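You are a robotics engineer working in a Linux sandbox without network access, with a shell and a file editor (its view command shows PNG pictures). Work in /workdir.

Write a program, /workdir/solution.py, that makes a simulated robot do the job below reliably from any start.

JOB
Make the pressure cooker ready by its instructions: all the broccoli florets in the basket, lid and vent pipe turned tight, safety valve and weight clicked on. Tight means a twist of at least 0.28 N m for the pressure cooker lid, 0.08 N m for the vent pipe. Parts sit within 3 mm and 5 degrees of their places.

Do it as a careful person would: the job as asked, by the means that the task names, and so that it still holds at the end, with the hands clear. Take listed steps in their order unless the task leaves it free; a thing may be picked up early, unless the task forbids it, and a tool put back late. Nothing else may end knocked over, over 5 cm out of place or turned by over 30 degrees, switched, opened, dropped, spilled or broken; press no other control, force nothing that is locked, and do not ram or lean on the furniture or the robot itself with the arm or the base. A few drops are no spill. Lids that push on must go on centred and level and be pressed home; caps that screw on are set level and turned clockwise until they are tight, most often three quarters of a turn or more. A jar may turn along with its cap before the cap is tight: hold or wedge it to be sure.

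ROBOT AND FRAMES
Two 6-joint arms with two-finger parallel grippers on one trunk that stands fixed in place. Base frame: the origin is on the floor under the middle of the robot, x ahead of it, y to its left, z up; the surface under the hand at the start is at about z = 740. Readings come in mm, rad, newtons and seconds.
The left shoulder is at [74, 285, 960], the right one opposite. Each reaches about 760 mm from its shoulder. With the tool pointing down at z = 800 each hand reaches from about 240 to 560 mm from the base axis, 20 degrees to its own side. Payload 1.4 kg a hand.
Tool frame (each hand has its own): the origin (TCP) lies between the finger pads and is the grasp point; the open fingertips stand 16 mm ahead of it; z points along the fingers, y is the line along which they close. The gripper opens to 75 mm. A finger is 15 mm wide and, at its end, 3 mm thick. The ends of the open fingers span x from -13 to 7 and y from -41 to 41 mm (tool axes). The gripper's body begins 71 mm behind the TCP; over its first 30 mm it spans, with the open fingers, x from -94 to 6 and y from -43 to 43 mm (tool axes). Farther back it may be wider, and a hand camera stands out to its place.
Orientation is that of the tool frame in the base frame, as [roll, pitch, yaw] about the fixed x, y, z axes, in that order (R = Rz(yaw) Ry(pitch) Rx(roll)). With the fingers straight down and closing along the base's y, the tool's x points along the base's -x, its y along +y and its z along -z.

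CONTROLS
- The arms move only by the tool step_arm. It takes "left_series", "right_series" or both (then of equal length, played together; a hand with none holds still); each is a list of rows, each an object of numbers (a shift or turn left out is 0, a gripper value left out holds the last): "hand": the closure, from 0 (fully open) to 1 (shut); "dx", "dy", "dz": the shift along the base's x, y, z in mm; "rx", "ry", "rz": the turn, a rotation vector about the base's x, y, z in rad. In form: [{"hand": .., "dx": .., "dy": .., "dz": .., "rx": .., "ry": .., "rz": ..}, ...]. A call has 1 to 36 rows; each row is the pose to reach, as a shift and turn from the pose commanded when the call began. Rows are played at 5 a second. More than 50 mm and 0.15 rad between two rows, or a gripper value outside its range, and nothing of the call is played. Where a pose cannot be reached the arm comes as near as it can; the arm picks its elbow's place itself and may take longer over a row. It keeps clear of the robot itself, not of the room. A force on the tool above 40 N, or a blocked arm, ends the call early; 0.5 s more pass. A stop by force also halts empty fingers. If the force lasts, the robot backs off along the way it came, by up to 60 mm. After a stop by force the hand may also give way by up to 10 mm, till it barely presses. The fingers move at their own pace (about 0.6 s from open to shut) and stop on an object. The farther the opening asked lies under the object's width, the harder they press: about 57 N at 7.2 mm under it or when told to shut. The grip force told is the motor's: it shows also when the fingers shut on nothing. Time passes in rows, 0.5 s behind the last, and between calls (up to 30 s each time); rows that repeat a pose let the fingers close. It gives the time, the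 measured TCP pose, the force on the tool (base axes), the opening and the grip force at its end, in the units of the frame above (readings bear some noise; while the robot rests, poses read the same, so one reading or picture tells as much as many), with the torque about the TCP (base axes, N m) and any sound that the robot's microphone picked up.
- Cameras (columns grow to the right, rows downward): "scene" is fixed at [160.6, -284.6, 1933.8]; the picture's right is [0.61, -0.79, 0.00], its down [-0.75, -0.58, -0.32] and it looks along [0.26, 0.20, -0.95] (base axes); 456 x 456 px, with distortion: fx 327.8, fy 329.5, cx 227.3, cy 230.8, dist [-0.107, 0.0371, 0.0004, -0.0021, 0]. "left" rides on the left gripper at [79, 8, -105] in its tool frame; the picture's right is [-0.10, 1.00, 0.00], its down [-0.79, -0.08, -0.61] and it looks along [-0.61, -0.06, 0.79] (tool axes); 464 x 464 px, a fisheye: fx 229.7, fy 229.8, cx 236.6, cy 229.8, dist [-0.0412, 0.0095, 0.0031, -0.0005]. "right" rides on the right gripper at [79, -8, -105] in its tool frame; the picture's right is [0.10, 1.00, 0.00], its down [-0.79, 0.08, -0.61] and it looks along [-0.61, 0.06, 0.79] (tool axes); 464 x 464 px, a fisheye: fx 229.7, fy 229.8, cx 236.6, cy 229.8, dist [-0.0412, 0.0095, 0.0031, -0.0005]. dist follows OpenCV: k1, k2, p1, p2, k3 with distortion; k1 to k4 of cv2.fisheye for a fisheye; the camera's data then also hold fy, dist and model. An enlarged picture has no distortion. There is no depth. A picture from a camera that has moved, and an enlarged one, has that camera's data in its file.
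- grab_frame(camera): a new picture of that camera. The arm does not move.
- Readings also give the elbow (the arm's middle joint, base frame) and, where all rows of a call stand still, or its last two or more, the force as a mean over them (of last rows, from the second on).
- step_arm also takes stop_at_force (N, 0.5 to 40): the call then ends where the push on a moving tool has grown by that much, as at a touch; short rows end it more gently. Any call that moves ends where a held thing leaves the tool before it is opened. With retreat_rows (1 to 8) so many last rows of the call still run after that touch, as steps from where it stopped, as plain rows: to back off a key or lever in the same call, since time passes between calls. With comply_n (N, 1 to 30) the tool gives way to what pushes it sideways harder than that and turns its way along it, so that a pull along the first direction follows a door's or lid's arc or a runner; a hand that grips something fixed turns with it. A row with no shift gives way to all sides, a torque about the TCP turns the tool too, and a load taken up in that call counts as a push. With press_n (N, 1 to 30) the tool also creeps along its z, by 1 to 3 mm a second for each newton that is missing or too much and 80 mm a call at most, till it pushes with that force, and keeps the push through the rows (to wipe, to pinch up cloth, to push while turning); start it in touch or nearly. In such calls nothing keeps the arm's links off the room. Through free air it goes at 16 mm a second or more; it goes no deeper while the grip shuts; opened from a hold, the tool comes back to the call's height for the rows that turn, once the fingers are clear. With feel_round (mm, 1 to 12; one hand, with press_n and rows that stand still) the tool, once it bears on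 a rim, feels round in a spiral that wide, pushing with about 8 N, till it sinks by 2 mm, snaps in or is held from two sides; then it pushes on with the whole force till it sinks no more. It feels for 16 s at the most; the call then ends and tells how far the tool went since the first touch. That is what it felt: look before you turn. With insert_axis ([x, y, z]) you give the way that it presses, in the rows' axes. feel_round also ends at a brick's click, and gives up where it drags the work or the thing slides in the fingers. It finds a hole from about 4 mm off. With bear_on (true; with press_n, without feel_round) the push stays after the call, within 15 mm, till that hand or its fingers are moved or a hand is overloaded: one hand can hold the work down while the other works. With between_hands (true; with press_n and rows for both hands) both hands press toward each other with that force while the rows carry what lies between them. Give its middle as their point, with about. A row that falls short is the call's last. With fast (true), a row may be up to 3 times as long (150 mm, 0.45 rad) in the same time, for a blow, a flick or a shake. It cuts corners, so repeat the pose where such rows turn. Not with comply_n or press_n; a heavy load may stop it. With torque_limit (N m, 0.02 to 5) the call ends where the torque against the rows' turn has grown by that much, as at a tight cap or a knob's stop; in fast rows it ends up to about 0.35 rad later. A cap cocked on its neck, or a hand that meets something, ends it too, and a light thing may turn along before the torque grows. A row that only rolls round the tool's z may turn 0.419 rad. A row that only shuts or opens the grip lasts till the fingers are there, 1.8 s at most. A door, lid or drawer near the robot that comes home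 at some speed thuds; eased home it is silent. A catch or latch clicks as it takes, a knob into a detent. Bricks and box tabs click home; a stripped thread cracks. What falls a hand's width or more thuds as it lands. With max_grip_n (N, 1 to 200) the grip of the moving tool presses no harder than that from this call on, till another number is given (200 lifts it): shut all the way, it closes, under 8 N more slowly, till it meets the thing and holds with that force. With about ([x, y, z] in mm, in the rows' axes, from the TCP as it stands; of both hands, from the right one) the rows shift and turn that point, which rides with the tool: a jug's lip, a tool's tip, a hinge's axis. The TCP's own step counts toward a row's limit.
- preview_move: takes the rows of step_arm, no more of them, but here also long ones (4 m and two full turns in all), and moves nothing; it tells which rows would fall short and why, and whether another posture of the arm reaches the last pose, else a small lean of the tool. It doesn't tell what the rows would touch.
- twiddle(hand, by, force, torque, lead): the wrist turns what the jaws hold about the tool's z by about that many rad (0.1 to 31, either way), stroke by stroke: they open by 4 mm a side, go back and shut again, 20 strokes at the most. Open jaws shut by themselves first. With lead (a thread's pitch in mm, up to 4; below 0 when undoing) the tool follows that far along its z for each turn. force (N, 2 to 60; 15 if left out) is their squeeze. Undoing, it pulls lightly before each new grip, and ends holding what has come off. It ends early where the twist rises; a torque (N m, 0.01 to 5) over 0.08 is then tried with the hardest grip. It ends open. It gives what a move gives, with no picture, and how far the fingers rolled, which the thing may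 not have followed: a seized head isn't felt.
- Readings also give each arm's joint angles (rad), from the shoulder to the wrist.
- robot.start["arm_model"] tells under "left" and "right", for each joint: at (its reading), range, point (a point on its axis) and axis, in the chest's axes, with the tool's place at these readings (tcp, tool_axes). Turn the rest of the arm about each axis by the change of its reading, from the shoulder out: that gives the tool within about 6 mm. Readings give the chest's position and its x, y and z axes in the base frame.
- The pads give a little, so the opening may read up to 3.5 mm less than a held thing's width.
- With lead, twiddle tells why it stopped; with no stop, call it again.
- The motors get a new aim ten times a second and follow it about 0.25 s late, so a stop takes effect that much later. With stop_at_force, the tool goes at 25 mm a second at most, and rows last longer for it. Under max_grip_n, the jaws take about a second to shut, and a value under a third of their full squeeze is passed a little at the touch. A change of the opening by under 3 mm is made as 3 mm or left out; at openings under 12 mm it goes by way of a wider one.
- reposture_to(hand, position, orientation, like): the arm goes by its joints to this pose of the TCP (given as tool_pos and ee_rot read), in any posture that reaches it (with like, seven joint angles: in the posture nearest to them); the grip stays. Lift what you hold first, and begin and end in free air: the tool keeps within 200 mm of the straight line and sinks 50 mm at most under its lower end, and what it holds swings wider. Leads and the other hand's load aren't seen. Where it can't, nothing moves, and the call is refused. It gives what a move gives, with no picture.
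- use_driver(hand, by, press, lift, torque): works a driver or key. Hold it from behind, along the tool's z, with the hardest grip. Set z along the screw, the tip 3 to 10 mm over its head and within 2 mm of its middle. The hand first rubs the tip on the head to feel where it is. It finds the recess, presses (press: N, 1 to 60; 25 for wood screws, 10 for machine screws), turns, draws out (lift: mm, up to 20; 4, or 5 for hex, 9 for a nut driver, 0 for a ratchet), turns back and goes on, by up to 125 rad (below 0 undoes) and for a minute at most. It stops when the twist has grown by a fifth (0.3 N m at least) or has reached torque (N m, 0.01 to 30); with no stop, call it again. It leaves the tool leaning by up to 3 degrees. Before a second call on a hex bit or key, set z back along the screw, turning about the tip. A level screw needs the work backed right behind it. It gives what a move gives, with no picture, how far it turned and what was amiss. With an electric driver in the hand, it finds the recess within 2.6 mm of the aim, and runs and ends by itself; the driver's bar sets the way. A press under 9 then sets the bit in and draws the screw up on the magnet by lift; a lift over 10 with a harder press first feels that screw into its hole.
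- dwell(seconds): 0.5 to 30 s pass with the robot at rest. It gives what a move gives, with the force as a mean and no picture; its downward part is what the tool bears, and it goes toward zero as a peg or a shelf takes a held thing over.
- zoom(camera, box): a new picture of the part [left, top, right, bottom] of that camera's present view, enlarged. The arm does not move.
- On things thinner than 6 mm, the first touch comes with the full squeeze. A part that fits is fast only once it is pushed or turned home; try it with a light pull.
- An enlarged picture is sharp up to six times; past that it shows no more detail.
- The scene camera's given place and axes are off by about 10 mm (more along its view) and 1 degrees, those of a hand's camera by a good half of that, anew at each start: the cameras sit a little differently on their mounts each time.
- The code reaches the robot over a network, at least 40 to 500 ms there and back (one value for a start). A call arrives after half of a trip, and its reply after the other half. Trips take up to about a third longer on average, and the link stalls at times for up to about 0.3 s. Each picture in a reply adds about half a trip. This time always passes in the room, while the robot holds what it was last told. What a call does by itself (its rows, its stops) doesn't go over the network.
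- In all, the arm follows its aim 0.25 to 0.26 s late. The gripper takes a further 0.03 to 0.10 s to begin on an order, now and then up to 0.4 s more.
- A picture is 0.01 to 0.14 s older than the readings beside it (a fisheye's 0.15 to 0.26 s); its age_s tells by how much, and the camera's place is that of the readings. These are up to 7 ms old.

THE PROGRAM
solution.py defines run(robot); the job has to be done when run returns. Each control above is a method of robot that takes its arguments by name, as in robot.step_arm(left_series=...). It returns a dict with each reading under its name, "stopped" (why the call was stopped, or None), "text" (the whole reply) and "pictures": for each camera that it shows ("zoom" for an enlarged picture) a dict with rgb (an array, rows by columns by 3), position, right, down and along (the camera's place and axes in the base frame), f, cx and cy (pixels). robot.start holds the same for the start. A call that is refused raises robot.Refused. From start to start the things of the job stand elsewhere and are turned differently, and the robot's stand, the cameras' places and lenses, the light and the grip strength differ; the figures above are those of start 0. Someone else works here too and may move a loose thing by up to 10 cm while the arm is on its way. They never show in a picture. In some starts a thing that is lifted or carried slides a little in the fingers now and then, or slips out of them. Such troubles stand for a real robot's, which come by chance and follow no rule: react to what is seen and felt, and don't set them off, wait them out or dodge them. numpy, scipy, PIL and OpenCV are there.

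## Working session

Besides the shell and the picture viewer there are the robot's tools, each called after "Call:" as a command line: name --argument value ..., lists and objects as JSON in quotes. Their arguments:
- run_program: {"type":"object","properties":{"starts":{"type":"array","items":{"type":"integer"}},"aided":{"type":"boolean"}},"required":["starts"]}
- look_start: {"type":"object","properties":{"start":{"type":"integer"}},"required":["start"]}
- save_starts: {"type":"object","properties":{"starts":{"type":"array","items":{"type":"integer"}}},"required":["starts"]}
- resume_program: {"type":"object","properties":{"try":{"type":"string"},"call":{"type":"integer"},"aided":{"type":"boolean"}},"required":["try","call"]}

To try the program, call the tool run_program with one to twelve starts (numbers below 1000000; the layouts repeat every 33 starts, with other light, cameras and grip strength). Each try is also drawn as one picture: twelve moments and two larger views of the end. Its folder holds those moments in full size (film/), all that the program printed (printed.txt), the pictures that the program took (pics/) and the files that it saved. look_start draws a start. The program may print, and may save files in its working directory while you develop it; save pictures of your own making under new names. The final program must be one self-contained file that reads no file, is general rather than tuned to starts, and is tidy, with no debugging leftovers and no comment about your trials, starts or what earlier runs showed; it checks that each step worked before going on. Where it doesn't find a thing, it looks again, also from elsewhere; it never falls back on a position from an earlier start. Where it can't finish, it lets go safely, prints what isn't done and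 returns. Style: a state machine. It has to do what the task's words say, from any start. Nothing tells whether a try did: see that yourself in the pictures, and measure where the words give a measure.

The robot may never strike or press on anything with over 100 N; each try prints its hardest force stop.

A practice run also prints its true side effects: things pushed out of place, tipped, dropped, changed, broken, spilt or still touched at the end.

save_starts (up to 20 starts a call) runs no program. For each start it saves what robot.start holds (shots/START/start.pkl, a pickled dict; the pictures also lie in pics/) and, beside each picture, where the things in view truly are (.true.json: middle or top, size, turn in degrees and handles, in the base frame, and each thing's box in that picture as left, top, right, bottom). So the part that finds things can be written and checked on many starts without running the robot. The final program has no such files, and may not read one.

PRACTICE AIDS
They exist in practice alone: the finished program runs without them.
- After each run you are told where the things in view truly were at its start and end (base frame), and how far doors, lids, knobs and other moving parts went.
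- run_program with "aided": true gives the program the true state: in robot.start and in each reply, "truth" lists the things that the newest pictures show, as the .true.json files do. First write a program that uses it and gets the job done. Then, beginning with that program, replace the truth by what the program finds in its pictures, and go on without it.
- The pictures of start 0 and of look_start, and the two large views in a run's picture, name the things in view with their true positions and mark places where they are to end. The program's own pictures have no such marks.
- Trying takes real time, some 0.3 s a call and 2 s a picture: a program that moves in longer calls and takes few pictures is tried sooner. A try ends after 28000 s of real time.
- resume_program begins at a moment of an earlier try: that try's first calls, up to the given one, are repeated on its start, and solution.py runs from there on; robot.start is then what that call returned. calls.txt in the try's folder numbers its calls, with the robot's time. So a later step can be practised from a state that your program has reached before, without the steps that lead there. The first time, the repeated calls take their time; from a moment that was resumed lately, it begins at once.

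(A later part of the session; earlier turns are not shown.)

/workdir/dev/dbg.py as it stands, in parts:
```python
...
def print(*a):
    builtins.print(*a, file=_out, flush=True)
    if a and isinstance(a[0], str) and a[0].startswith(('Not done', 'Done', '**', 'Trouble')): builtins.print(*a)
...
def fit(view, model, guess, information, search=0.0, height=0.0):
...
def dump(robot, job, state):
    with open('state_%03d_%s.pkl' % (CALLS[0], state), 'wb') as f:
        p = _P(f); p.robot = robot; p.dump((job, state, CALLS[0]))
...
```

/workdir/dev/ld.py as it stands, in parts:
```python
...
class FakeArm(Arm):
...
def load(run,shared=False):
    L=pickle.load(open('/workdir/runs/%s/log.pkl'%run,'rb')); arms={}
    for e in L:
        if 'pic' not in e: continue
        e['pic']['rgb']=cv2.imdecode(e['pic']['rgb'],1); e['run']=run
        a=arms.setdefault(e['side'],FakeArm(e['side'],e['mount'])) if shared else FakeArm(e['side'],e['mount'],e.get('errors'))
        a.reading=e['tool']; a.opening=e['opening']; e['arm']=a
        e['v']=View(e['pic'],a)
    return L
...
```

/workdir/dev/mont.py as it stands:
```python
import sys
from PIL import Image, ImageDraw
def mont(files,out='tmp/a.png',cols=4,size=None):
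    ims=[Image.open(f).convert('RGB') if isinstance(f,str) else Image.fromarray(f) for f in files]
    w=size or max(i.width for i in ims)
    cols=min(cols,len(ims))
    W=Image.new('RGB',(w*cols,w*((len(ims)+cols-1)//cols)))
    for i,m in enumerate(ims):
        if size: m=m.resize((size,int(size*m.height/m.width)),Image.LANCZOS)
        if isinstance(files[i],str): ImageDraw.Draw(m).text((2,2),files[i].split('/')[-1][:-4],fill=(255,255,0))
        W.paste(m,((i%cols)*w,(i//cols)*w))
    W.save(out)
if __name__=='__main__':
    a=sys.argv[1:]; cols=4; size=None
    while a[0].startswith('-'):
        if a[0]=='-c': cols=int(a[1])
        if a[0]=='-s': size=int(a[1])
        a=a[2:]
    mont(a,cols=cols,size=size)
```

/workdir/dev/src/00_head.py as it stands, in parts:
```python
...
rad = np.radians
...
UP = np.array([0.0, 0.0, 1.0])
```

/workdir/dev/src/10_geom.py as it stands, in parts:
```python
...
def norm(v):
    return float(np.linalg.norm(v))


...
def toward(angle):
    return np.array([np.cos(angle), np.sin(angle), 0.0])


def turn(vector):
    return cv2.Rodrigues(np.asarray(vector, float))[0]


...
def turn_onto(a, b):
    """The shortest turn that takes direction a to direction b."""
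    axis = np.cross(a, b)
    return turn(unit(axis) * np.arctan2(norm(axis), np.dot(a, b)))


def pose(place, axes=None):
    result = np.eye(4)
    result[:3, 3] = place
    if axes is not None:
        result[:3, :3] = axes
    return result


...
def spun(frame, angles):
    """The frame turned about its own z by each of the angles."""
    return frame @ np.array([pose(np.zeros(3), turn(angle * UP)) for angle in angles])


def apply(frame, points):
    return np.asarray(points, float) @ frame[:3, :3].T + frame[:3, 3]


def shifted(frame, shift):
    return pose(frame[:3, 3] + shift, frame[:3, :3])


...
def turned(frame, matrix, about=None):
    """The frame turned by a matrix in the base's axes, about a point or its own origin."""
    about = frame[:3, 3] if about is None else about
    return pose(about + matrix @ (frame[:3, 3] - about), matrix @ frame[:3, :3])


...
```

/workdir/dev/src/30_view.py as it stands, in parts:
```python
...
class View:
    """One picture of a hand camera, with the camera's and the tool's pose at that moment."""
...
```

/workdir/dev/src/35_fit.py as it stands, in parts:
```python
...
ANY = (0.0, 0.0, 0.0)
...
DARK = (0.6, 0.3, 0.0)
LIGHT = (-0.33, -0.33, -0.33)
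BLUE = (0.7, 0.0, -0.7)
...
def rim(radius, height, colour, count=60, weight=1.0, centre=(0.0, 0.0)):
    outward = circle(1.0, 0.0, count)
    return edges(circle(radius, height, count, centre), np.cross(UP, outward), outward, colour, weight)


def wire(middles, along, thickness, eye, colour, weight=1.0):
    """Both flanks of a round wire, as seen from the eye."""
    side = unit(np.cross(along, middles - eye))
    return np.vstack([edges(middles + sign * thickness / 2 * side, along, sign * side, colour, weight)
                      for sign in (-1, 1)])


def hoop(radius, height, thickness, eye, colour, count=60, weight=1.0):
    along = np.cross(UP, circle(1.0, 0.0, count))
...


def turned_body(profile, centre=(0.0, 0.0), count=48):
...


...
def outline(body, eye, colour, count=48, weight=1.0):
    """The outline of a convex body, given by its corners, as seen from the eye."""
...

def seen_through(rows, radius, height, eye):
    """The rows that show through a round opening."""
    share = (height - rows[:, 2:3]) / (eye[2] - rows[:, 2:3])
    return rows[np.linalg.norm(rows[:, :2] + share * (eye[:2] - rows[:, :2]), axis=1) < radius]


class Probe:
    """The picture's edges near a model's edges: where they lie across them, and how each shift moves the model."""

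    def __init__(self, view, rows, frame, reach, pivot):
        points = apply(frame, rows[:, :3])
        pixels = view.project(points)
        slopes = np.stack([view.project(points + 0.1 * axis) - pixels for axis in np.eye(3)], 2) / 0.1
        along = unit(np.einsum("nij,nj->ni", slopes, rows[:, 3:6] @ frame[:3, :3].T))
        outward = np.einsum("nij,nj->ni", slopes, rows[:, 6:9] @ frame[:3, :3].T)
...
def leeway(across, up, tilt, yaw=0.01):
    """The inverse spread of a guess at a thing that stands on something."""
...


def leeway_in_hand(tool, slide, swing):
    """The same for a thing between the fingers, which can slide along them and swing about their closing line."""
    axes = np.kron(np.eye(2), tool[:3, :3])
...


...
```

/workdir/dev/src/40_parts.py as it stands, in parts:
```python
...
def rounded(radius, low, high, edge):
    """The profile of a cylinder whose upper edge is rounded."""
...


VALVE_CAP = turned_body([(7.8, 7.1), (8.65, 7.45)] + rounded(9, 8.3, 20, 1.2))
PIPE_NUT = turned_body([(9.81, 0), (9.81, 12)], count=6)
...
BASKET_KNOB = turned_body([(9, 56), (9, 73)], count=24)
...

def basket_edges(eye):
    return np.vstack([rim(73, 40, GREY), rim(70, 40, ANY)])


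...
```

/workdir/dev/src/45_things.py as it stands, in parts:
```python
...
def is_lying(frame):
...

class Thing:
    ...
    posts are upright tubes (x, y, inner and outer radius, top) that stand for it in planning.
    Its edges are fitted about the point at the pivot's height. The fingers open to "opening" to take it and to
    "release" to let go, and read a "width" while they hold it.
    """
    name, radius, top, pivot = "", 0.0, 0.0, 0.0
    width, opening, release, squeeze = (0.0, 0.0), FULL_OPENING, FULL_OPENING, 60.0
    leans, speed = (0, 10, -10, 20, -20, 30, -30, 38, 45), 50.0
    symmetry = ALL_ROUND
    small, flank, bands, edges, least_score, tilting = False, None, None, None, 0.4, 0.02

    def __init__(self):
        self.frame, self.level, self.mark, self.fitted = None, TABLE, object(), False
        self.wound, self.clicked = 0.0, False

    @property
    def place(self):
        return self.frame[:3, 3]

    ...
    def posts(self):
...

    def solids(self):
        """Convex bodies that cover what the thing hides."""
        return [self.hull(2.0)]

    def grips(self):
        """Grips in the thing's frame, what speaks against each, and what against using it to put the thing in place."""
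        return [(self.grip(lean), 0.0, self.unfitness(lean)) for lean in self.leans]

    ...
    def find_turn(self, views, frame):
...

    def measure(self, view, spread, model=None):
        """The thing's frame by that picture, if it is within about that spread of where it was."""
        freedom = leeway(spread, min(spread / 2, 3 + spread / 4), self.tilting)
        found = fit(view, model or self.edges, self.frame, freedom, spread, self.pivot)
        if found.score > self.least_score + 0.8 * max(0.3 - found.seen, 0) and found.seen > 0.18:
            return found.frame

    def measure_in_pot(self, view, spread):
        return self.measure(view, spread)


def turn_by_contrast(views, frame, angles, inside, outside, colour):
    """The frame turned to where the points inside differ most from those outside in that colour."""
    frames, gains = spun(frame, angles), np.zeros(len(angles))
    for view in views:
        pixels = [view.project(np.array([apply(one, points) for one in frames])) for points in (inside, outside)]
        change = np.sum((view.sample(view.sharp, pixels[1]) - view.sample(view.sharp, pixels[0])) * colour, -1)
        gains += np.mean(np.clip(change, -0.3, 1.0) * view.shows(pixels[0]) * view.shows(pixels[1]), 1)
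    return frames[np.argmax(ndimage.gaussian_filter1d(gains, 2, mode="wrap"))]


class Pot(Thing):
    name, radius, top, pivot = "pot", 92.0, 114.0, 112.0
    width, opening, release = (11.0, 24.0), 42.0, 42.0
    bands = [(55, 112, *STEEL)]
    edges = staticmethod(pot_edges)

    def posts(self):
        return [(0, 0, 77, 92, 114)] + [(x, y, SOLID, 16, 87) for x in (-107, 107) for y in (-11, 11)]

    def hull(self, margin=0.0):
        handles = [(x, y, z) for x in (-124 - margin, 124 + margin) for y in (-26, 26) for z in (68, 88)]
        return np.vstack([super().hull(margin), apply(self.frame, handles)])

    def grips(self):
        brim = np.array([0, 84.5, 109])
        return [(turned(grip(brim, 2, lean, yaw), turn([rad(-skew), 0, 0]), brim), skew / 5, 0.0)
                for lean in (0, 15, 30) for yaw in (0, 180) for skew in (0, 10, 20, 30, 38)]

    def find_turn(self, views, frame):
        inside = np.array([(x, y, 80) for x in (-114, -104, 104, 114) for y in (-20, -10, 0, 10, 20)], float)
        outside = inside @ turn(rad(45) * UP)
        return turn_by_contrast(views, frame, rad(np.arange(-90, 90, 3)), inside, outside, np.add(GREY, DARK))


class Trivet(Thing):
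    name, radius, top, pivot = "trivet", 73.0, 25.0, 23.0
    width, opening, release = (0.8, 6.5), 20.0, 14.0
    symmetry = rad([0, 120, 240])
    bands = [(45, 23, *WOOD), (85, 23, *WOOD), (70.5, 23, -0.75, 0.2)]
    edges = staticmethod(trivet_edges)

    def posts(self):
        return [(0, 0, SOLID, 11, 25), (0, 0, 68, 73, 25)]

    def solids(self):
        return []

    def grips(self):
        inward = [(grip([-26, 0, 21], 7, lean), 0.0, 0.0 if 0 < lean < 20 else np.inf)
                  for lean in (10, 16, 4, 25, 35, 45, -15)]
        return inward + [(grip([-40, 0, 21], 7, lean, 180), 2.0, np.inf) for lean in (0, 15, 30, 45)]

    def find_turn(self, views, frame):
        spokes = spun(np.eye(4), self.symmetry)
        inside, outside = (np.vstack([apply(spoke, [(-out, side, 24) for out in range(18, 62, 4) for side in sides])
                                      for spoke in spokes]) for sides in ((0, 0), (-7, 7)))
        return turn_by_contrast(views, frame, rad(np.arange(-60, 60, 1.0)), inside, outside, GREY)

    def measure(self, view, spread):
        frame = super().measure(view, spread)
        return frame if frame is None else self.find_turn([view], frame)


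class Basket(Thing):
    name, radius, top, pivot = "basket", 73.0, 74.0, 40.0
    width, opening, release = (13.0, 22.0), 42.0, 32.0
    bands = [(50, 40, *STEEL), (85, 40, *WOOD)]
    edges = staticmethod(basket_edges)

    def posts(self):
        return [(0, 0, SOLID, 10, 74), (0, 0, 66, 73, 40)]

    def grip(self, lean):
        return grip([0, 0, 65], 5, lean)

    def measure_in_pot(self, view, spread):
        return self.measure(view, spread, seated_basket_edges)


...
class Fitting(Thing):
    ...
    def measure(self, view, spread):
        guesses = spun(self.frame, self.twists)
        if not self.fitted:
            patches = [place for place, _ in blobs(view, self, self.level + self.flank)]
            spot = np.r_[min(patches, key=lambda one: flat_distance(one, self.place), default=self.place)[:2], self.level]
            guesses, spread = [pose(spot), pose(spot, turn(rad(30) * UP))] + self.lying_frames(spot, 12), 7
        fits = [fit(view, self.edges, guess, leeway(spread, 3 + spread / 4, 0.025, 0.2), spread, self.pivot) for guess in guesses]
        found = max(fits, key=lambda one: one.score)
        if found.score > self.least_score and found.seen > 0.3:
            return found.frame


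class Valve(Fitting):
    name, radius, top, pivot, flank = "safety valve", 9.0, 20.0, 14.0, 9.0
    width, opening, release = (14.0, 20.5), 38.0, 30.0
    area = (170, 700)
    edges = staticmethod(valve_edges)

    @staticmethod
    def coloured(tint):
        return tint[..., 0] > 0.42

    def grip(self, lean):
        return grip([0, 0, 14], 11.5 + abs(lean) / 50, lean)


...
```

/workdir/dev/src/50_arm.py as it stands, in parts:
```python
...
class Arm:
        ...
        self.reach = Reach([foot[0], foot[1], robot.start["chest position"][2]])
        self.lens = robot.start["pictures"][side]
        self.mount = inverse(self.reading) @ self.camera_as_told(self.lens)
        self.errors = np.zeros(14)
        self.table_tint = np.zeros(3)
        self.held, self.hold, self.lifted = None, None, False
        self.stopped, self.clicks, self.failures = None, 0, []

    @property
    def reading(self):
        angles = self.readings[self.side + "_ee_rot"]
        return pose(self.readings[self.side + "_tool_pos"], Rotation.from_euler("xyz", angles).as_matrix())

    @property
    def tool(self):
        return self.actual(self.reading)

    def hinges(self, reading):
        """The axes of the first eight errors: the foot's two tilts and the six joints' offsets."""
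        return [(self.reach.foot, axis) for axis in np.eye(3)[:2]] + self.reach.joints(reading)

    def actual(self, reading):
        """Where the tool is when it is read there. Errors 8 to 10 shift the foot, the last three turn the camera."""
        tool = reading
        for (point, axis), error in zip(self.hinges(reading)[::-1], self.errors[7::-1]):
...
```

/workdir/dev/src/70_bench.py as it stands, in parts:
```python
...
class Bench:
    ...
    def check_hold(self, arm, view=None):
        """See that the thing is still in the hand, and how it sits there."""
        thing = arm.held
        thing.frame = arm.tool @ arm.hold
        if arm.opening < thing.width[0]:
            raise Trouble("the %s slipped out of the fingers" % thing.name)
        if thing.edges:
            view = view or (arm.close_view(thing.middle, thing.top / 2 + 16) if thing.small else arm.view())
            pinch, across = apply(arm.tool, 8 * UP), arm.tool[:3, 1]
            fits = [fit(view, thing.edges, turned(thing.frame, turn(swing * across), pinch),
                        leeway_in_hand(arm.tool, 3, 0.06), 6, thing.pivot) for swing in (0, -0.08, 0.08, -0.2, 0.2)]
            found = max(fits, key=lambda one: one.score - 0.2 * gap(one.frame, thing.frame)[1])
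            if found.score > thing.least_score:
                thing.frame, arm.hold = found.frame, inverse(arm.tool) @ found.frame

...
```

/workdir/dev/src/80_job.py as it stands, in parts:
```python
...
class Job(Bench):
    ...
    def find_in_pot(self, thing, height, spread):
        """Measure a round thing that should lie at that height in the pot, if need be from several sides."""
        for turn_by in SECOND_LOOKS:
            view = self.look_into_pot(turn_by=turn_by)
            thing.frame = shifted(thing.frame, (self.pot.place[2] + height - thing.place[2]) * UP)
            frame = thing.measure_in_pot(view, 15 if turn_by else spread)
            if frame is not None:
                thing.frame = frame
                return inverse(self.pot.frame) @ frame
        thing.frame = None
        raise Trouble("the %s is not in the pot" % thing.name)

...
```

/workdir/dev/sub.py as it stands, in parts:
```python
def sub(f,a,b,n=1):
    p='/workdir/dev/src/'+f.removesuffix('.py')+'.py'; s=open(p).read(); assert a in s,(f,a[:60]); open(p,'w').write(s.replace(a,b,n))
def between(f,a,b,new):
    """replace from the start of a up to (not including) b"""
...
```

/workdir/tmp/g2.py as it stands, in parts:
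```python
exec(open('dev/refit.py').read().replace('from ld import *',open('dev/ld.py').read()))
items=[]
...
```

View /workdir/tmp/a.png

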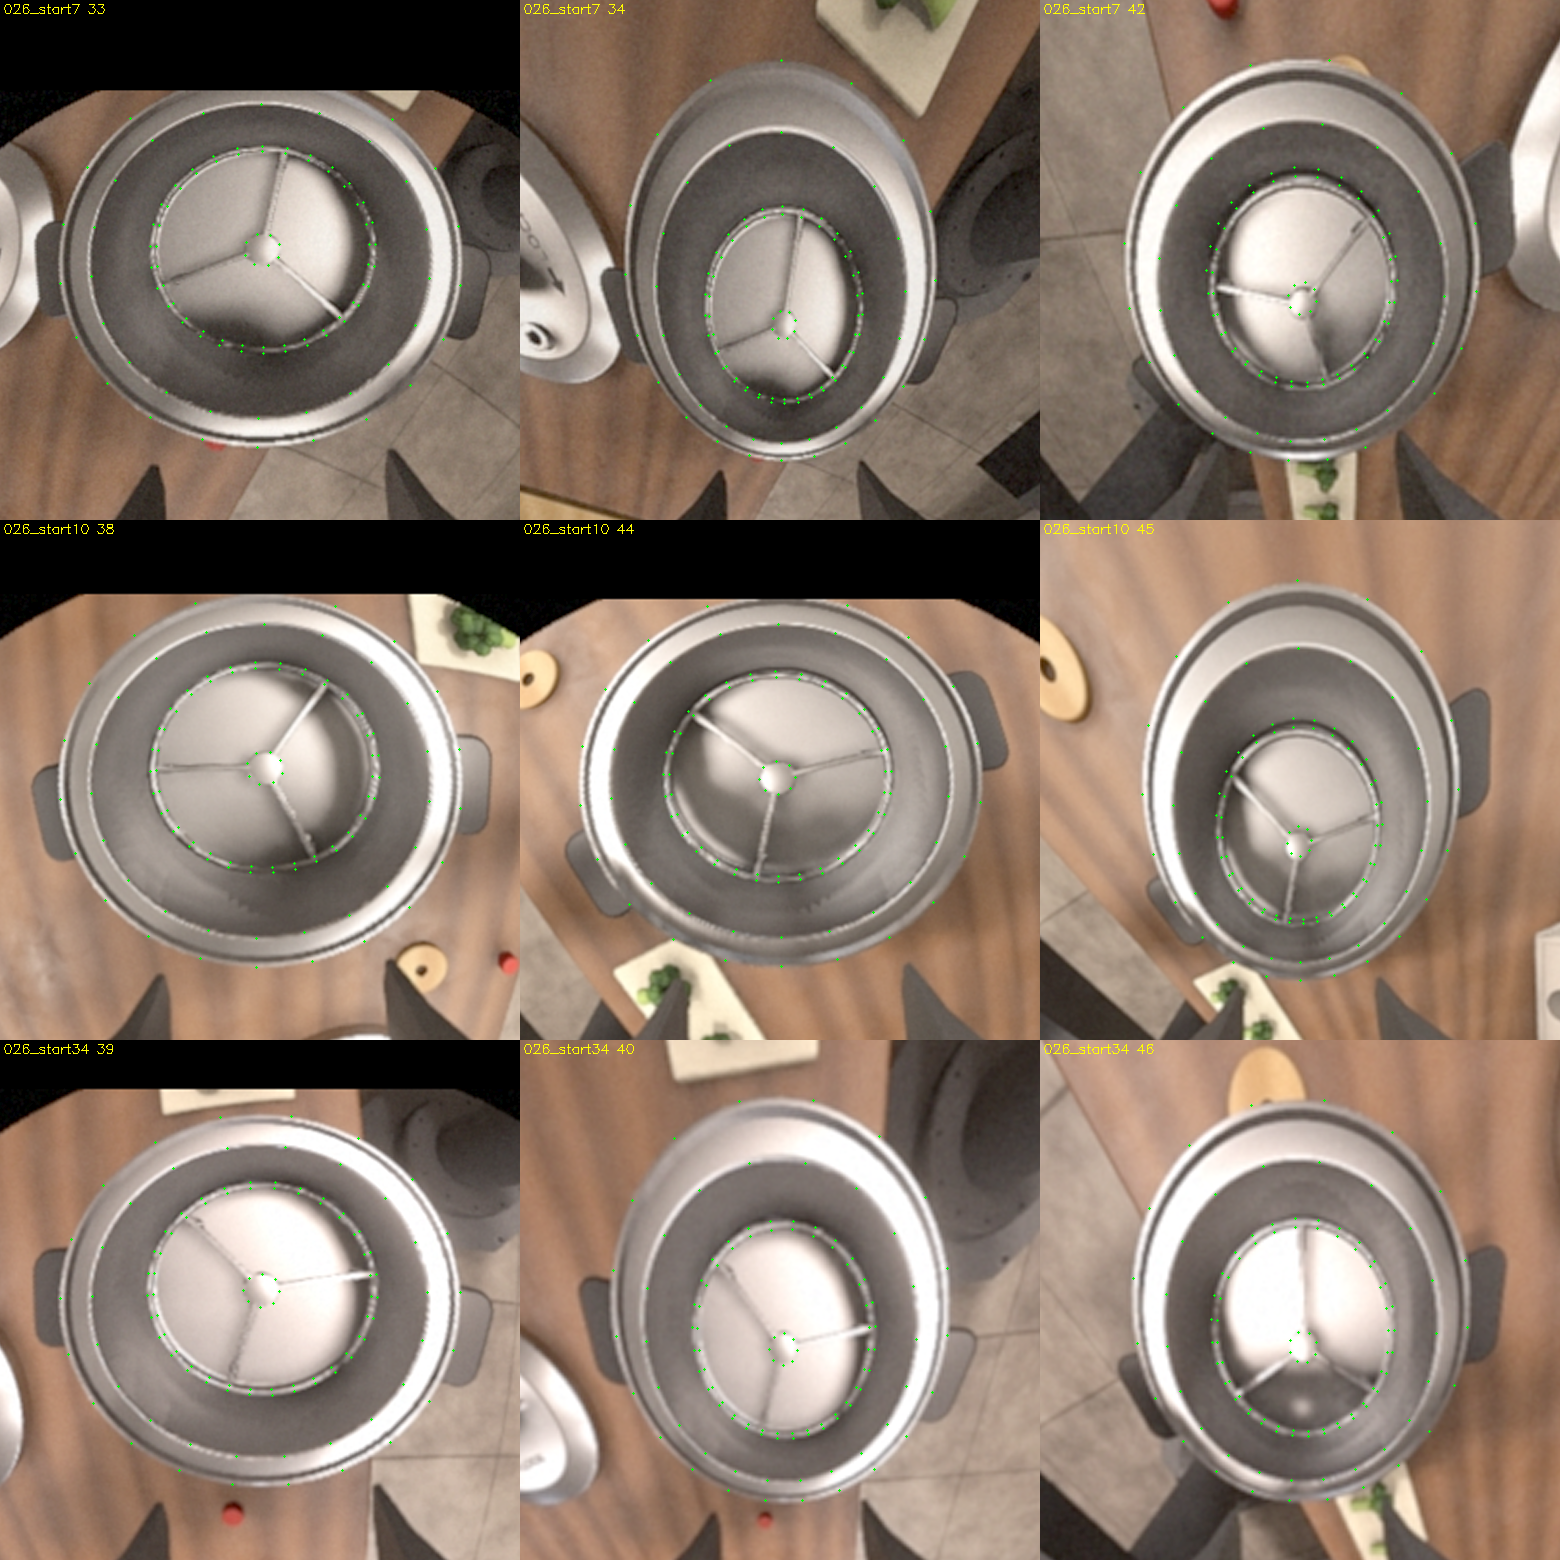

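```bash
cd /workdir && cat > tmp/g3.py <<'EOF'
exec(open('dev/ld.py').read())
np.set_printoptions(precision=1, suppress=True)
import collections,os
def collect():
    C=[]
    for r in sorted(glob.glob('runs/02[2456]_start*')):
        run=os.path.basename(r)
        if not os.path.exists(r+'/log.pkl'): continue
        L=load(run)
        for i,e in enumerate(L):
            T=e['truth'] or []
            g=lambda n:[t for t in T if t['name'].split()[-1]==n]
            if e['tag']=='extra':
                nm=e['thing']; pf=e['pot']; kind='x%d z%d'%(e['off'],e['zoom'])
            else:
                names=[f['name'] for f in e['fits']]
                if len(names)<2 or names[0]!='pot' or e['opening']<70: continue
                nm=names[1].replace('seated_',''); pf=e['fits'][0]['frame']; kind='reg'
            if not g('pot') or not g(nm): continue
            true=np.array(g(nm)[0]['centre'])-g('pot')[0]['centre']
            if norm(true[:2])>12: continue
            v=e['v']; pot=Pot(); pot.frame=turned(pf,turn_onto(pf[:3,2],UP),apply(pf,112*UP)); pot.tilting=.01
            f=pot.measure(v,8)
            if f is None: continue
            a=v.arm; C.append(dict(run=run,i=i,nm=nm,kind=kind,pic=e['pic'],side=e['side'],mount=e['mount'],errors=e['errors'],tool=e['tool'],opening=e['opening'],pot=f,true=true,tt=g(nm)[0]))
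    return C
C=collect(); pickle.dump(C,open('tmp/inpot.pkl','wb'))
print(collections.Counter((c['nm'],c['kind']) for c in C))
EOF
python3 tmp/g3.py
cat > tmp/g4.py <<'EOF'
exec(open('dev/ld.py').read())
import collections
C=pickle.load(open('tmp/inpot.pkl','rb'))
for c in C:
    a=FakeArm(c['side'],c['mount'],c['errors']); a.reading=c['tool']; a.opening=c['opening']; c['v']=View(c['pic'],a)
def test(nm,h,pivot,models,free=(5,3,0.02),search=5):
    for name,m in models.items():
        R=collections.defaultdict(list); S=[];Z=[]
        for c in C:
            if c['nm']!=nm: continue
            f=c['pot']; g=f@pose(h*UP)
            if nm=='trivet':
                th=Trivet(); g=th.find_turn([c['v']],shifted(g,np.r_[c['true'][:2],0]*0))
            fr=fit(c['v'],m,g,leeway(*free),search,pivot)
            loc=f[:3,:3].T@(apply(fr.frame,pivot*UP)-f[:3,3])
            err=loc[:2]@f[:2,:2].T-c['true'][:2]
            R[c['kind']].append(norm(err)); S.append(fr.score); Z.append(loc[2]-pivot-h)
        print('%-22s'%name,' | '.join('%s %.2f/%.1f'%(k,np.sqrt(np.mean(np.square(R[k]))),max(R[k])) for k in sorted(R)),'score %.2f min %.2f z %.1f+-%.1f'%(np.mean(S),min(S),np.mean(Z),np.std(Z)))
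EOF
cat > tmp/g5.py <<'EOF'
exec(open('tmp/g4.py').read())
def spokes(eye,col,w=1):
    out=[]
    for a in rad([180,60,-60]):
        d=toward(a); mid=np.array([d*r+21.5*UP for r in range(16,62,4)])
        out.append(wire(mid,np.tile(d,(len(mid),1)),4,eye,col,w))
    return np.vstack(out)
M={'now':trivet_edges,
 'hubx4':lambda eye:np.vstack([hoop(70.5,23,4,eye,ANY),rim(11,25,ANY,32,2)]),
 'light':lambda eye:np.vstack([hoop(70.5,23,4,eye,LIGHT),rim(11,25,ANY,16)]),
 'outerlight':lambda eye:np.vstack([rim(72.5,23,LIGHT),rim(11,25,ANY,16)]),
 'outerlight hubx3':lambda eye:np.vstack([rim(72.5,23,LIGHT),rim(11,25,ANY,24,2)]),
 'hub':lambda eye:rim(11,25,ANY,32,3),
 'hub10':lambda eye:rim(10,25,ANY,32,3),
 'hub+spokes':lambda eye:np.vstack([rim(10.5,25,ANY,32,2),spokes(eye,ANY)]),
}
test('trivet',5,23,M,(5,3,0.02,0.03))
test('trivet',5,23,M,(5,1,0.005,0.03))
EOF
python3 tmp/g5.py
```

```text
Counter({('basket', 'reg'): 23, ('trivet', 'reg'): 22, ('ring', 'reg'): 14, ('basket', 'x-30 z0'): 12, ('basket', 'x-30 z1'): 12, ('basket', 'x0 z0'): 12, ('basket', 'x0 z1'): 12, ('basket', 'x26 z0'): 12, ('basket', 'x26 z1'): 12, ('trivet', 'x-30 z0'): 6, ('trivet', 'x-30 z1'): 6, ('trivet', 'x0 z0'): 6, ('trivet', 'x0 z1'): 6, ('trivet', 'x26 z0'): 6, ('trivet', 'x26 z1'): 6, ('ring', 'x-30 z0'): 6, ('ring', 'x-30 z1'): 6, ('ring', 'x0 z0'): 6, ('ring', 'x0 z1'): 6, ('ring', 'x26 z0'): 6, ('ring', 'x26 z1'): 6, ('pot', 'reg'): 1})
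now                    reg 1.45/4.3 | x-30 z0 0.99/1.6 | x-30 z1 1.52/3.0 | x0 z0 1.16/1.5 | x0 z1 3.16/5.4 | x26 z0 2.07/3.2 | x26 z1 2.06/3.1 score 0.65 min 0.51 z -1.8+-1.5
hubx4                  reg 1.09/2.1 | x-30 z0 1.00/1.5 | x-30 z1 1.57/2.8 | x0 z0 1.50/2.2 | x0 z1 2.12/4.1 | x26 z0 1.96/3.0 | x26 z1 2.15/3.0 score 0.61 min 0.47 z -2.1+-1.2
light                  reg 0.99/1.8 | x-30 z0 0.88/1.3 | x-30 z1 0.99/1.8 | x0 z0 1.15/1.8 | x0 z1 0.95/1.5 | x26 z0 1.57/2.4 | x26 z1 1.08/1.6 score 0.64 min 0.50 z -2.0+-0.8
outerlight             reg 1.04/1.9 | x-30 z0 0.96/1.5 | x-30 z1 1.20/2.2 | x0 z0 1.22/1.9 | x0 z1 1.10/1.7 | x26 z0 1.67/2.4 | x26 z1 2.31/3.2 score 0.73 min 0.58 z -1.7+-1.1
outerlight hubx3       reg 1.03/2.1 | x-30 z0 0.93/1.4 | x-30 z1 1.18/2.2 | x0 z0 1.28/1.9 | x0 z1 1.24/1.7 | x26 z0 1.59/2.2 | x26 z1 2.25/3.1 score 0.65 min 0.50 z -1.8+-1.0
hub                    reg 1.36/2.3 | x-30 z0 1.82/2.6 | x-30 z1 2.77/3.8 | x0 z0 1.45/2.0 | x0 z1 2.80/5.8 | x26 z0 1.33/2.4 | x26 z1 1.69/2.5 score 0.52 min 0.34 z -0.4+-0.8
hub10                  reg 0.94/1.7 | x-30 z0 1.14/1.7 | x-30 z1 3.30/7.0 | x0 z0 0.99/1.8 | x0 z1 2.18/4.2 | x26 z0 1.08/1.9 | x26 z1 1.28/1.8 score 0.53 min 0.32 z 0.4+-0.9
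hub+spokes             reg 1.33/3.5 | x-30 z0 1.79/3.4 | x-30 z1 2.91/4.3 | x0 z0 1.06/1.8 | x0 z1 1.56/2.6 | x26 z0 1.29/2.0 | x26 z1 1.39/1.9 score 0.52 min 0.19 z -0.1+-0.6
now                    reg 1.63/4.3 | x-30 z0 0.93/1.5 | x-30 z1 1.54/3.0 | x0 z0 1.80/3.7 | x0 z1 3.15/5.4 | x26 z0 1.86/3.6 | x26 z1 1.68/2.7 score 0.62 min 0.52 z -0.9+-0.5
hubx4                  reg 0.96/1.9 | x-30 z0 0.93/1.5 | x-30 z1 1.60/3.0 | x0 z0 1.26/1.9 | x0 z1 2.12/4.1 | x26 z0 1.81/3.2 | x26 z1 1.61/2.5 score 0.59 min 0.47 z -0.9+-0.6
light                  reg 0.92/1.7 | x-30 z0 0.85/1.4 | x-30 z1 1.04/1.9 | x0 z0 1.01/1.6 | x0 z1 0.92/1.4 | x26 z0 1.28/2.0 | x26 z1 1.09/1.5 score 0.61 min 0.49 z -1.0+-0.4
outerlight             reg 1.00/1.8 | x-30 z0 0.93/1.5 | x-30 z1 1.23/2.2 | x0 z0 1.10/1.7 | x0 z1 1.17/1.7 | x26 z0 1.48/2.2 | x26 z1 2.13/3.0 score 0.69 min 0.56 z -0.8+-0.5
outerlight hubx3       reg 1.00/2.0 | x-30 z0 0.89/1.4 | x-30 z1 1.20/2.2 | x0 z0 1.14/1.7 | x0 z1 1.32/2.0 | x26 z0 1.39/2.0 | x26 z1 2.04/2.9 score 0.62 min 0.50 z -0.8+-0.5
hub                    reg 1.35/2.3 | x-30 z0 1.82/2.6 | x-30 z1 2.76/3.8 | x0 z0 1.40/2.0 | x0 z1 2.54/5.1 | x26 z0 1.26/2.3 | x26 z1 1.49/2.3 score 0.51 min 0.34 z -0.1+-0.1
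hub10                  reg 0.94/1.7 | x-30 z0 1.14/1.7 | x-30 z1 3.32/7.1 | x0 z0 1.18/2.2 | x0 z1 2.23/4.3 | x26 z0 1.15/1.9 | x26 z1 1.53/2.3 score 0.53 min 0.32 z 0.0+-0.1
hub+spokes             reg 1.32/3.5 | x-30 z0 1.77/3.4 | x-30 z1 2.80/3.9 | x0 z0 1.08/2.0 | x0 z1 1.61/2.7 | x26 z0 1.29/1.8 | x26 z1 1.44/2.1 score 0.52 min 0.20 z -0.0+-0.1
```

```bash
cd /workdir && cat > tmp/g5.py <<'EOF'
exec(open('tmp/g4.py').read())
M={
 'light hub10':lambda eye:np.vstack([hoop(70.5,23,4,eye,LIGHT),rim(10,25,ANY,16)]),
 'light hub10x2':lambda eye:np.vstack([hoop(70.5,23,4,eye,LIGHT),rim(10,25,ANY,16,2)]),
 'light70 hub10':lambda eye:np.vstack([hoop(70,23,4,eye,LIGHT),rim(10,25,ANY,16)]),
}
test('trivet',5,23,M,(5,3,0.01,0.03))
M={'now':seated_basket_edges,
 'rim':lambda eye:rim(72.4,40,LIGHT),
 'rim2':lambda eye:np.vstack([rim(72.4,40,LIGHT),rim(70,40,(.33,.33,.33))]),
 'knob':lambda eye:outline(BASKET_KNOB, eye, DARK, 32,2)}
test('basket',30,40,M,(5,3,0.01,0.03))
M={'now':ring_edges,
 'plain':lambda eye:hoop(83.6,4.5,8,eye,BLUE),
 'plain7':lambda eye:hoop(83.6,4.5,7,eye,BLUE),}
test('ring',110,4.5,M,(5,3,0.06,0.03))
test('ring',110,4.5,M,(5,3,0.02,0.03))
for c in C:
    if c['nm']=='ring' and c['kind'] in('reg','x-30 z0'):
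        f=c['pot']; fr=fit(c['v'],ring_edges,f@pose(110*UP),leeway(5,3,.06),5,4.5); print(c['run'],c['i'],c['kind'],c['true'],c['tt']['tilt'],c['tt']['size'],apply(fr.frame,4.5*UP)-apply(f,114.5*UP),round(fr.score,2))
EOF
python3 tmp/g5.py
```

```text
light hub10            reg 1.01/1.9 | x-30 z0 0.95/1.5 | x-30 z1 1.06/1.9 | x0 z0 1.15/1.9 | x0 z1 0.97/1.6 | x26 z0 1.53/2.4 | x26 z1 1.46/2.7 score 0.64 min 0.51 z -2.0+-0.8
light hub10x2          reg 1.00/1.9 | x-30 z0 0.96/1.6 | x-30 z1 1.11/2.0 | x0 z0 1.16/1.9 | x0 z1 1.14/1.8 | x26 z0 1.49/2.4 | x26 z1 1.24/1.9 score 0.62 min 0.48 z -2.0+-0.8
light70 hub10          reg 0.95/1.8 | x-30 z0 0.87/1.4 | x-30 z1 0.97/1.7 | x0 z0 0.92/1.6 | x0 z1 0.82/1.3 | x26 z0 1.13/1.9 | x26 z1 1.59/2.6 score 0.64 min 0.51 z -0.5+-0.7
now                    reg 0.92/1.6 | x-30 z0 1.08/1.6 | x-30 z1 1.19/1.7 | x0 z0 1.11/1.8 | x0 z1 1.11/1.8 | x26 z0 1.15/1.7 | x26 z1 1.30/2.2 score 0.79 min 0.63 z 0.2+-0.7
rim                    reg 0.90/1.7 | x-30 z0 1.12/1.7 | x-30 z1 1.21/1.8 | x0 z0 1.13/1.8 | x0 z1 1.11/1.7 | x26 z0 1.16/1.7 | x26 z1 1.31/2.2 score 0.88 min 0.78 z 0.2+-0.7
rim2                   reg 1.06/1.9 | x-30 z0 1.20/2.0 | x-30 z1 1.30/2.0 | x0 z0 1.35/2.3 | x0 z1 1.31/2.3 | x26 z0 1.49/2.4 | x26 z1 1.51/2.7 score 0.56 min 0.47 z -0.4+-0.7
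knob                   reg 1.90/6.2 | x-30 z0 1.14/1.8 | x-30 z1 4.30/14.1 | x0 z0 3.74/8.6 | x0 z1 5.64/15.4 | x26 z0 3.14/5.2 | x26 z1 2.76/4.6 score 0.56 min 0.30 z -0.8+-1.3
now                    reg 1.64/2.6 | x-30 z0 1.89/2.8 | x-30 z1 1.49/2.3 | x0 z0 1.47/2.8 | x0 z1 1.43/2.8 | x26 z0 1.80/2.7 | x26 z1 1.84/3.2 score 0.69 min 0.62 z 1.5+-1.2
plain                  reg 2.05/2.9 | x-30 z0 1.72/3.1 | x-30 z1 1.75/3.0 | x0 z0 1.58/2.5 | x0 z1 1.58/2.5 | x26 z0 1.77/2.6 | x26 z1 1.78/3.1 score 0.58 min 0.50 z 1.2+-1.5
plain7                 reg 2.52/4.3 | x-30 z0 1.97/2.7 | x-30 z1 1.82/2.8 | x0 z0 1.91/2.7 | x0 z1 1.86/2.8 | x26 z0 1.63/2.9 | x26 z1 1.79/2.3 score 0.48 min 0.41 z 0.9+-1.9
now                    reg 1.32/2.4 | x-30 z0 1.21/1.9 | x-30 z1 1.03/1.3 | x0 z0 1.00/2.0 | x0 z1 1.06/2.0 | x26 z0 1.35/2.4 | x26 z1 1.77/3.1 score 0.69 min 0.60 z 1.4+-1.2
plain                  reg 1.71/2.8 | x-30 z0 1.65/2.4 | x-30 z1 1.24/2.1 | x0 z0 1.22/1.7 | x0 z1 1.13/1.8 | x26 z0 1.63/2.3 | x26 z1 1.74/3.0 score 0.57 min 0.49 z 1.1+-1.6
plain7                 reg 2.01/3.5 | x-30 z0 1.97/3.1 | x-30 z1 1.85/2.3 | x0 z0 1.51/2.1 | x0 z1 1.75/2.4 | x26 z0 1.53/2.5 | x26 z1 1.80/2.3 score 0.47 min 0.41 z 0.8+-2.0
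022_start11 115 reg [-1.  2. 57.] 0 [174.0, 174.0, 9.0] [1.12 1.23 4.1 ] 0.7
022_start2 85 reg [-1.  1. 57.] 0 [174.0, 174.0, 9.0] [-2.13  2.08  1.94] 0.65
022_start2 86 reg [-2.  0. 57.] 0 [174.0, 174.0, 9.0] [-1.61  2.55  1.13] 0.63
022_start33 77 reg [ 1.  2. 57.] 0 [174.0, 174.0, 9.0] [1.11 1.48 1.  ] 0.7
024_start1 73 reg [-2.  0. 57.] 0 [174.0, 174.0, 9.0] [-0.53 -1.08  1.13] 0.69
024_start3 67 reg [-2. -1. 57.] 0 [174.0, 174.0, 9.0] [-0.94 -2.51  1.39] 0.67
024_start3 68 reg [-1.  1. 57.] 0 [174.0, 174.0, 9.0] [-1.78 -0.67  1.93] 0.73
024_start41 77 reg [-2.  0. 57.] 0 [174.0, 174.0, 9.0] [-1.08 -0.13 -0.23] 0.75
024_start5 72 reg [ 1.  1. 57.] 0 [174.0, 174.0, 9.0] [1.13 0.9  1.74] 0.78
024_start6 96 reg [-1.  1. 57.] 0 [174.0, 174.0, 9.0] [-0.98  0.15 -0.06] 0.75
026_start10 110 reg [-1.  0. 57.] 0 [174.0, 174.0, 9.0] [-1.85 -1.24  1.32] 0.7
026_start10 111 x-30 z0 [-1.  0. 57.] 0 [174.0, 174.0, 9.0] [-1.89 -1.25  1.18] 0.69
026_start10 117 x-30 z0 [-1.  0. 57.] 0 [174.0, 174.0, 9.0] [-1.59  0.61  0.38] 0.67
026_start34 111 reg [ 0.  1. 57.] 0 [174.0, 174.0, 9.0] [1.35 0.34 3.84] 0.75
026_start34 112 x-30 z0 [ 0.  1. 57.] 0 [174.0, 174.0, 9.0] [1.16 0.2  3.63] 0.76
026_start34 118 x-30 z0 [ 0.  1. 57.] 0 [174.0, 174.0, 9.0] [0.23 0.56 0.75] 0.67
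026_start7 106 reg [-1. -1. 57.] 0 [174.0, 174.0, 9.0] [-0.29 -3.31  0.12] 0.69
026_start7 107 x-30 z0 [-1. -1. 57.] 0 [174.0, 174.0, 9.0] [-0.21 -3.64  0.18] 0.68
026_start7 113 x-30 z0 [-1. -1. 57.] 0 [174.0, 174.0, 9.0] [-3.79 -1.6   0.78] 0.73
026_start7 119 reg [ 1.  2. 57.] 0 [174.0, 174.0, 9.0] [0.7  1.4  1.24] 0.76
```

```bash
cd /workdir && cat > tmp/ed.py <<'EOF'
import sys; sys.path.insert(0,'/workdir/dev'); from sub import *
sub('40_parts','''def basket_edges(eye):''','''def seated_trivet_edges(eye):
    return np.vstack([hoop(70, 23, 4, eye, LIGHT), rim(10, 25, ANY, 16)])


def basket_edges(eye):''')
between('35_fit','def seen_through','class Probe','')
sub('45_things','''    small, flank, bands, edges, least_score, tilting = False, None, None, None, 0.4, 0.02
''','''    small, flank, bands, edges, seated_edges = False, None, None, None, None
    least_score, tilting, swinging = 0.4, 0.02, 0.06
''')
sub('45_things','''    @property
    def bottom(self):''','''    @property
    def plumb(self):
        """Its frame, set upright about its middle unless it lies on its side."""
        if is_lying(self.frame):
            return self.frame
        return turned(self.frame, turn_onto(self.frame[:3, 2], UP), self.middle)

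    @property
    def bottom(self):''')
between('45_things','    def measure(self, view, spread, model=None):','def turn_by_contrast','''    def measure(self, view, spread, seated=False):
        """The thing's frame by that picture, if it is within about that spread of where it was."""
        freedom = leeway(spread, min(spread / 2, 3 + spread / 4), min(self.tilting, 0.02) if seated else self.tilting)
        found = fit(view, seated and self.seated_edges or self.edges, self.plumb, freedom, spread, self.pivot)
        if found.score > self.least_score + 0.8 * max(0.3 - found.seen, 0) and found.seen > 0.18:
            return found.frame


''')
sub('45_things','''    width, opening, release = (11.0, 24.0), 42.0, 42.0
''','''    width, opening, release = (11.0, 24.0), 42.0, 42.0
    tilting = 0.01
''')
sub('45_things','''    edges = staticmethod(trivet_edges)
''','''    edges, seated_edges = staticmethod(trivet_edges), staticmethod(seated_trivet_edges)
''')
sub('45_things','''    def measure(self, view, spread):
        frame = super().measure(view, spread)
''','''    def measure(self, view, spread, seated=False):
        frame = super().measure(view, spread, seated)
''')
sub('45_things','''    edges = staticmethod(basket_edges)
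''','''    edges, seated_edges = staticmethod(basket_edges), staticmethod(seated_basket_edges)
''')
sub('45_things','''
    def measure_in_pot(self, view, spread):
        return self.measure(view, spread, seated_basket_edges)
''','''
    def solids(self):
        return [apply(self.frame, turned_body(profile, count=24)) for profile in ([(75, 0), (75, 41)], [(11, 40), (11, 76)])]
''')
sub('45_things','''    def grip(self, lean):
        return grip([0, 0, 47], 3, lean)
''','''    def solids(self):
        return [apply(self.frame, turned_body([(radius + 2, 0), (radius + 2, top + 1)], count=24))
                for _, _, _, radius, top in self.posts()]

    def grip(self, lean):
        return grip([0, 0, 47], 3, lean)
''')
sub('45_things','''        guesses = spun(self.frame, self.twists)
''','''        guesses = spun(self.plumb, self.twists)
''')
sub('45_things','''    area = (170, 700)
''','''    area, swinging = (170, 700), 0.005
''')
sub('70_bench','''            fits = [fit(view, thing.edges, turned(thing.frame, turn(swing * across), pinch),
                        leeway_in_hand(arm.tool, 3, 0.06), 6, thing.pivot) for swing in (0, -0.08, 0.08, -0.2, 0.2)]
''','''            fits = [fit(view, thing.edges, turned(thing.frame, turn(share * thing.swinging * across), pinch),
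                        leeway_in_hand(arm.tool, 3, thing.swinging), 6, thing.pivot) for share in (0, -1.3, 1.3, -3.3, 3.3)]
''')
sub('80_job','thing.measure_in_pot(view, 15 if turn_by else spread)','thing.measure(view, 15 if turn_by else spread, seated=True)')
sub('40_parts','VALVE_CAP = turned_body([(7.8, 7.1), (8.65, 7.45)] + rounded(9, 8.3, 20, 1.2))','VALVE_CAP = turned_body([(7.4, 6.6), (8.5, 7.1)] + rounded(9, 8.2, 20, 1.6))')
EOF
python3 tmp/ed.py; cat dev/sub.py; grep -n "def leeway_in_hand" -A5 dev/src/35_fit.py; cat dev/src/60_plan.py
```

```text
def sub(f,a,b,n=1):
    p='/workdir/dev/src/'+f.removesuffix('.py')+'.py'; s=open(p).read(); assert a in s,(f,a[:60]); open(p,'w').write(s.replace(a,b,n))
def between(f,a,b,new):
    """replace from the start of a up to (not including) b"""
    p='/workdir/dev/src/'+f.removesuffix('.py')+'.py'; s=open(p).read(); i=s.index(a); j=s.index(b,i+1) if b else len(s); open(p,'w').write(s[:i]+new+s[j:])
123:def leeway_in_hand(tool, slide, swing):
124-    """The same for a thing between the fingers, which can slide along them and swing about their closing line."""
125-    axes = np.kron(np.eye(2), tool[:3, :3])
126-    return axes @ np.diag(np.array([slide, 1.2, slide, min(swing, 0.03), swing, 0.03], float) ** -2) @ axes.T
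127-
128-


# ---------------------------------------------------------------- planning grips, stopovers and the pot's way

HOVER, NEAR = 60.0, 24.0
STOPOVER = 7.0
SIGHT = np.array([(79 * share, 0, 8 - (113 + NEAR) * share, 5, 0) for share in (0.2, 0.3, 0.45, 0.6, 0.8)])
Move = collections.namedtuple("Move", "arm tool spot cost")


def effort(arm, tools, room, opening):
    """What speaks against each pose of the tool; infinite where it is out of reach or would hit something."""
    slack = np.min([arm.slack(tools), arm.slack(backed(tools, NEAR)) + 4, arm.slack(raised(tools, NEAR)) + 4], 0)
    cost, within = np.full(slack.shape, np.inf), slack > 4
    tools, balls = tools[within], hand_shape(opening)
    clearance = np.minimum(arm.clearance(room, tools, balls), arm.clearance(room, backed(tools, 40), balls))
    strain = (np.maximum(24 - slack[within], 0) / 5 + np.maximum(14 - clearance, 0) / 2
              + 4 * np.arccos(np.clip(-tools[:, 2, 2], -1, 1)) + 0.6 * np.abs(arm.reach.posture(tools)[5]))
    for failed in arm.failures:
        strain += 8 * ((np.linalg.norm(tools[:, :3, 3] - failed[:3, 3], axis=1) < 30)
                       & (np.einsum("nij,ij->n", tools[:, :3, :3], failed[:3, :3]) > 2.9))
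    cost[within] = np.where(clearance > 1, strain, np.inf)
    return cost


def margins(points, chart, posts):
    """How far the points are from everything that stands on the table, and from its edges."""
    least = np.min([look_up(layer, points) for layer in (chart.inside, chart.card, chart.low)], 0)
    for x, y, _, outer, _ in posts:
        least = np.minimum(least, np.hypot(points[..., 0] - x, points[..., 1] - y) - outer)
    return least


def free_spots(thing, room, feet, keep_off):
    """Frames in which the thing could be set down, on the table or on the board, and what speaks against each."""
    points = GRID[::3, ::3].reshape(-1, 2)
    board = look_up(room.chart.board, points)
    margin = margins(points, room.chart, np.vstack([room.posts, keep_off])) - thing.radius
    margin = np.minimum(margin, np.where(board > 0, board - thing.radius, 1.5 * (-board - min(thing.radius, 22))))
    distance = np.min([np.linalg.norm(points - foot[:2], axis=1) for foot in feet], 0)
    spots, taken = [], np.zeros(len(points), bool)
    for index in np.argsort(distance / 20 - np.minimum(margin, 45)):
        if margin[index] > 8 and distance[index] < 640 and not taken[index]:
            taken |= np.linalg.norm(points - points[index], axis=1) < 40
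            spots.append((pose([*points[index], room.chart.level(points[index])]), max(35 - margin[index], 0) / 6))
    return spots


def plan_move(thing, arms, room, goal=None, keep_off=None):
    """The first move of the easiest way to bring the thing to one of the goal's frames in the first arm's hand,
    or None if there is no way.

    With keep_off, posts that mark ground to be cleared, the thing is to be set down somewhere else.
    """
    grips, drawbacks, unfitness = (np.array(part) for part in zip(*thing.grips()))

    def rate(arm, frames):
        """For each frame and grip, the effort in the best stance and the tool's pose in it."""
        stances = [thing.stances(frame) for frame in frames]
        tools = np.concatenate(stances)[:, None] @ grips
        costs = effort(arm, tools, room, thing.opening)
        if thing.small:
            costs[costs < np.inf] += 9 * (room.clearance(carried(tools[costs < np.inf], SIGHT), SIGHT[:, 3:]) < 0)
        costs = np.split(costs, np.cumsum([len(some) for some in stances])[:-1])
        return np.array([cost.min(0) for cost in costs]), tools[costs[0].argmin(0), np.arange(len(grips))]

    finish = drawbacks + unfitness
    if goal is not None:
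        finish += effort(arms[0], goal[:, None] @ grips, room, thing.release).min(0)
    here = [rate(arm, [thing.frame]) for arm in arms]
    total = here[0][0][0] + finish
    best = Move(arms[0], here[0][1][total.argmin()], None, total.min() if keep_off is None else np.inf)
    spots = free_spots(thing, room, [arm.reach.foot for arm in arms], NO_POSTS if keep_off is None else keep_off)
    if spots and best.cost > finish.min() + STOPOVER + 3:
        frames, levels, against = zip(*[(frame, spot[2, 3], cost) for spot, cost in spots for frame in thing.rests(spot)])
        there = [rate(arm, frames)[0] + np.array(against)[:, None] for arm in arms]
        onward = np.min(there[0] + finish, 1)
        for costs in there * 2 if keep_off is None else []:
            leaving = np.min(costs + onward[:, None], 0) + drawbacks + STOPOVER
            onward = np.minimum(onward, np.min(costs + leaving, 1))
        for arm, (cost, tools), costs in zip(arms, here, there):
            total = cost + drawbacks + costs + onward[:, None] + STOPOVER
            if total.min() < best.cost:
                spot, index = np.unravel_index(total.argmin(), total.shape)
                best = Move(arm, tools[index], (frames[spot], levels[spot]), total.min())
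    return best if best.cost < np.inf else None


def taking_effort(arm, thing, frame, room):
    grips = np.array([one for one, _, _ in thing.grips()])
    return effort(arm, thing.stances(frame)[:, None] @ grips, room, thing.opening).min()


def plan_pull(lid, arm, room):
    """Where to nip a lid that is out of reach, and the shift that brings it within reach."""
    bearing = arm.reach.bearing(lid.place)
    shifts = np.array([-length * toward(bearing + rad(angle)) for length in range(30, 161, 13) for angle in range(-40, 41, 10)])
    ways = lid.place + np.linspace(0, 1, 6)[:, None, None] * shifts
    spare = np.minimum(margins(ways, room.chart, room.posts), look_up(room.chart.board, ways)) - lid.radius
    spare = np.min(spare + np.maximum(12 - spare[0], 0), 0)
    taking = [min(taking_effort(arm, Lid(), shifted(lid.frame, shift + 15 * toward(bearing)), room), 60 + shift @ toward(bearing) / 8)
              for shift in shifts]
    grips, drawbacks, _ = (np.array(part) for part in zip(*lid.grips()))
    tools = pose(lid.place, turn(bearing * UP)) @ grips
    pulls = np.tile(tools, (3, len(shifts), 1, 1, 1))
    pulls[..., :3, 3] += np.array([0, 0.5, 1])[:, None, None, None] * shifts[:, None]
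    clearance = arm.clearance(room, pulls, hand_shape(lid.opening)).min(0)
    cost = ((taking + np.linalg.norm(shifts, axis=1) / 40 + np.maximum(25 - spare, 0) / 4)[:, None]
            + np.maximum(25 - clearance, 0) / 3 + np.maximum(20 - arm.slack(tools), 0) / 2 + drawbacks)
    cost[(spare[:, None] < 5) | (clearance < 3) | (arm.slack(tools) < -12)] = np.inf
    if cost.min() == np.inf:
        raise Trouble("the lid is out of reach")
    shift, index = np.unravel_index(cost.argmin(), cost.shape)
    return tools[index], shifts[shift]


def plan_way(pot, foot, chart, loose):
    """Points along which to slide the pot to where the arm works best, and the loose things that are in the way."""
    ground = np.min([chart.inside + 16, chart.board, chart.low, chart.card - 45], 0) - 80
    points = GRID[::2, ::2].reshape(-1, 2)
    distance = np.linalg.norm(points - foot[:2], axis=1)
    ends = points[(look_up(ground, points) > 8) & (distance > 290) & (distance < 410)]
    if not len(ends):
        raise Trouble("there is no room for the pot within reach")
    shares = np.linspace(0, 1, 21)[:, None]
    across = unit(ends - pot.place[:2])[:, ::-1] * [1, -1]
    bows = np.arange(-120, 121, 15)
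    ways = (pot.place[:2] + shares * (ends - pot.place[:2])[:, None, None]
            + bows[:, None, None] * np.sin(np.pi * shares) * across[:, None, None])
    room = look_up(ground, ways)
    room = np.min(room + np.maximum(22 - room[..., :1], 0) * np.maximum(1 - 4 * shares[:, 0], 0), 2)
    distance = np.linalg.norm(ends - foot[:2], axis=1)[:, None]
    cost = (np.maximum(22 - room, 0) ** 2 / 25 + np.abs(bows) / 60 + np.linalg.norm(ends - pot.place[:2], axis=1)[:, None] / 80
            + np.maximum(np.abs(distance - 335) - 20, 0) ** 2 / 110)
    gaps = []
    for thing in loose:
        apart = np.linalg.norm(ways - thing.middle[:2], axis=3)
        passing = np.min(apart - np.minimum(80 + thing.radius + 14, apart[..., :1] - 2 + 40 * shares[:, 0]), 2)
        gaps.append(np.minimum(passing, apart[..., -1] - (135 + thing.radius if thing.small else 0)))
        cost += np.where(gaps[-1] < 0, 12 if thing.radius > 90 else 6, np.maximum(15 - gaps[-1], 0) / 8)
    best = np.unravel_index(cost.argmin(), cost.shape)
    return ways[best], [thing for thing, spare in zip(loose, gaps) if spare[best] < 0]
```

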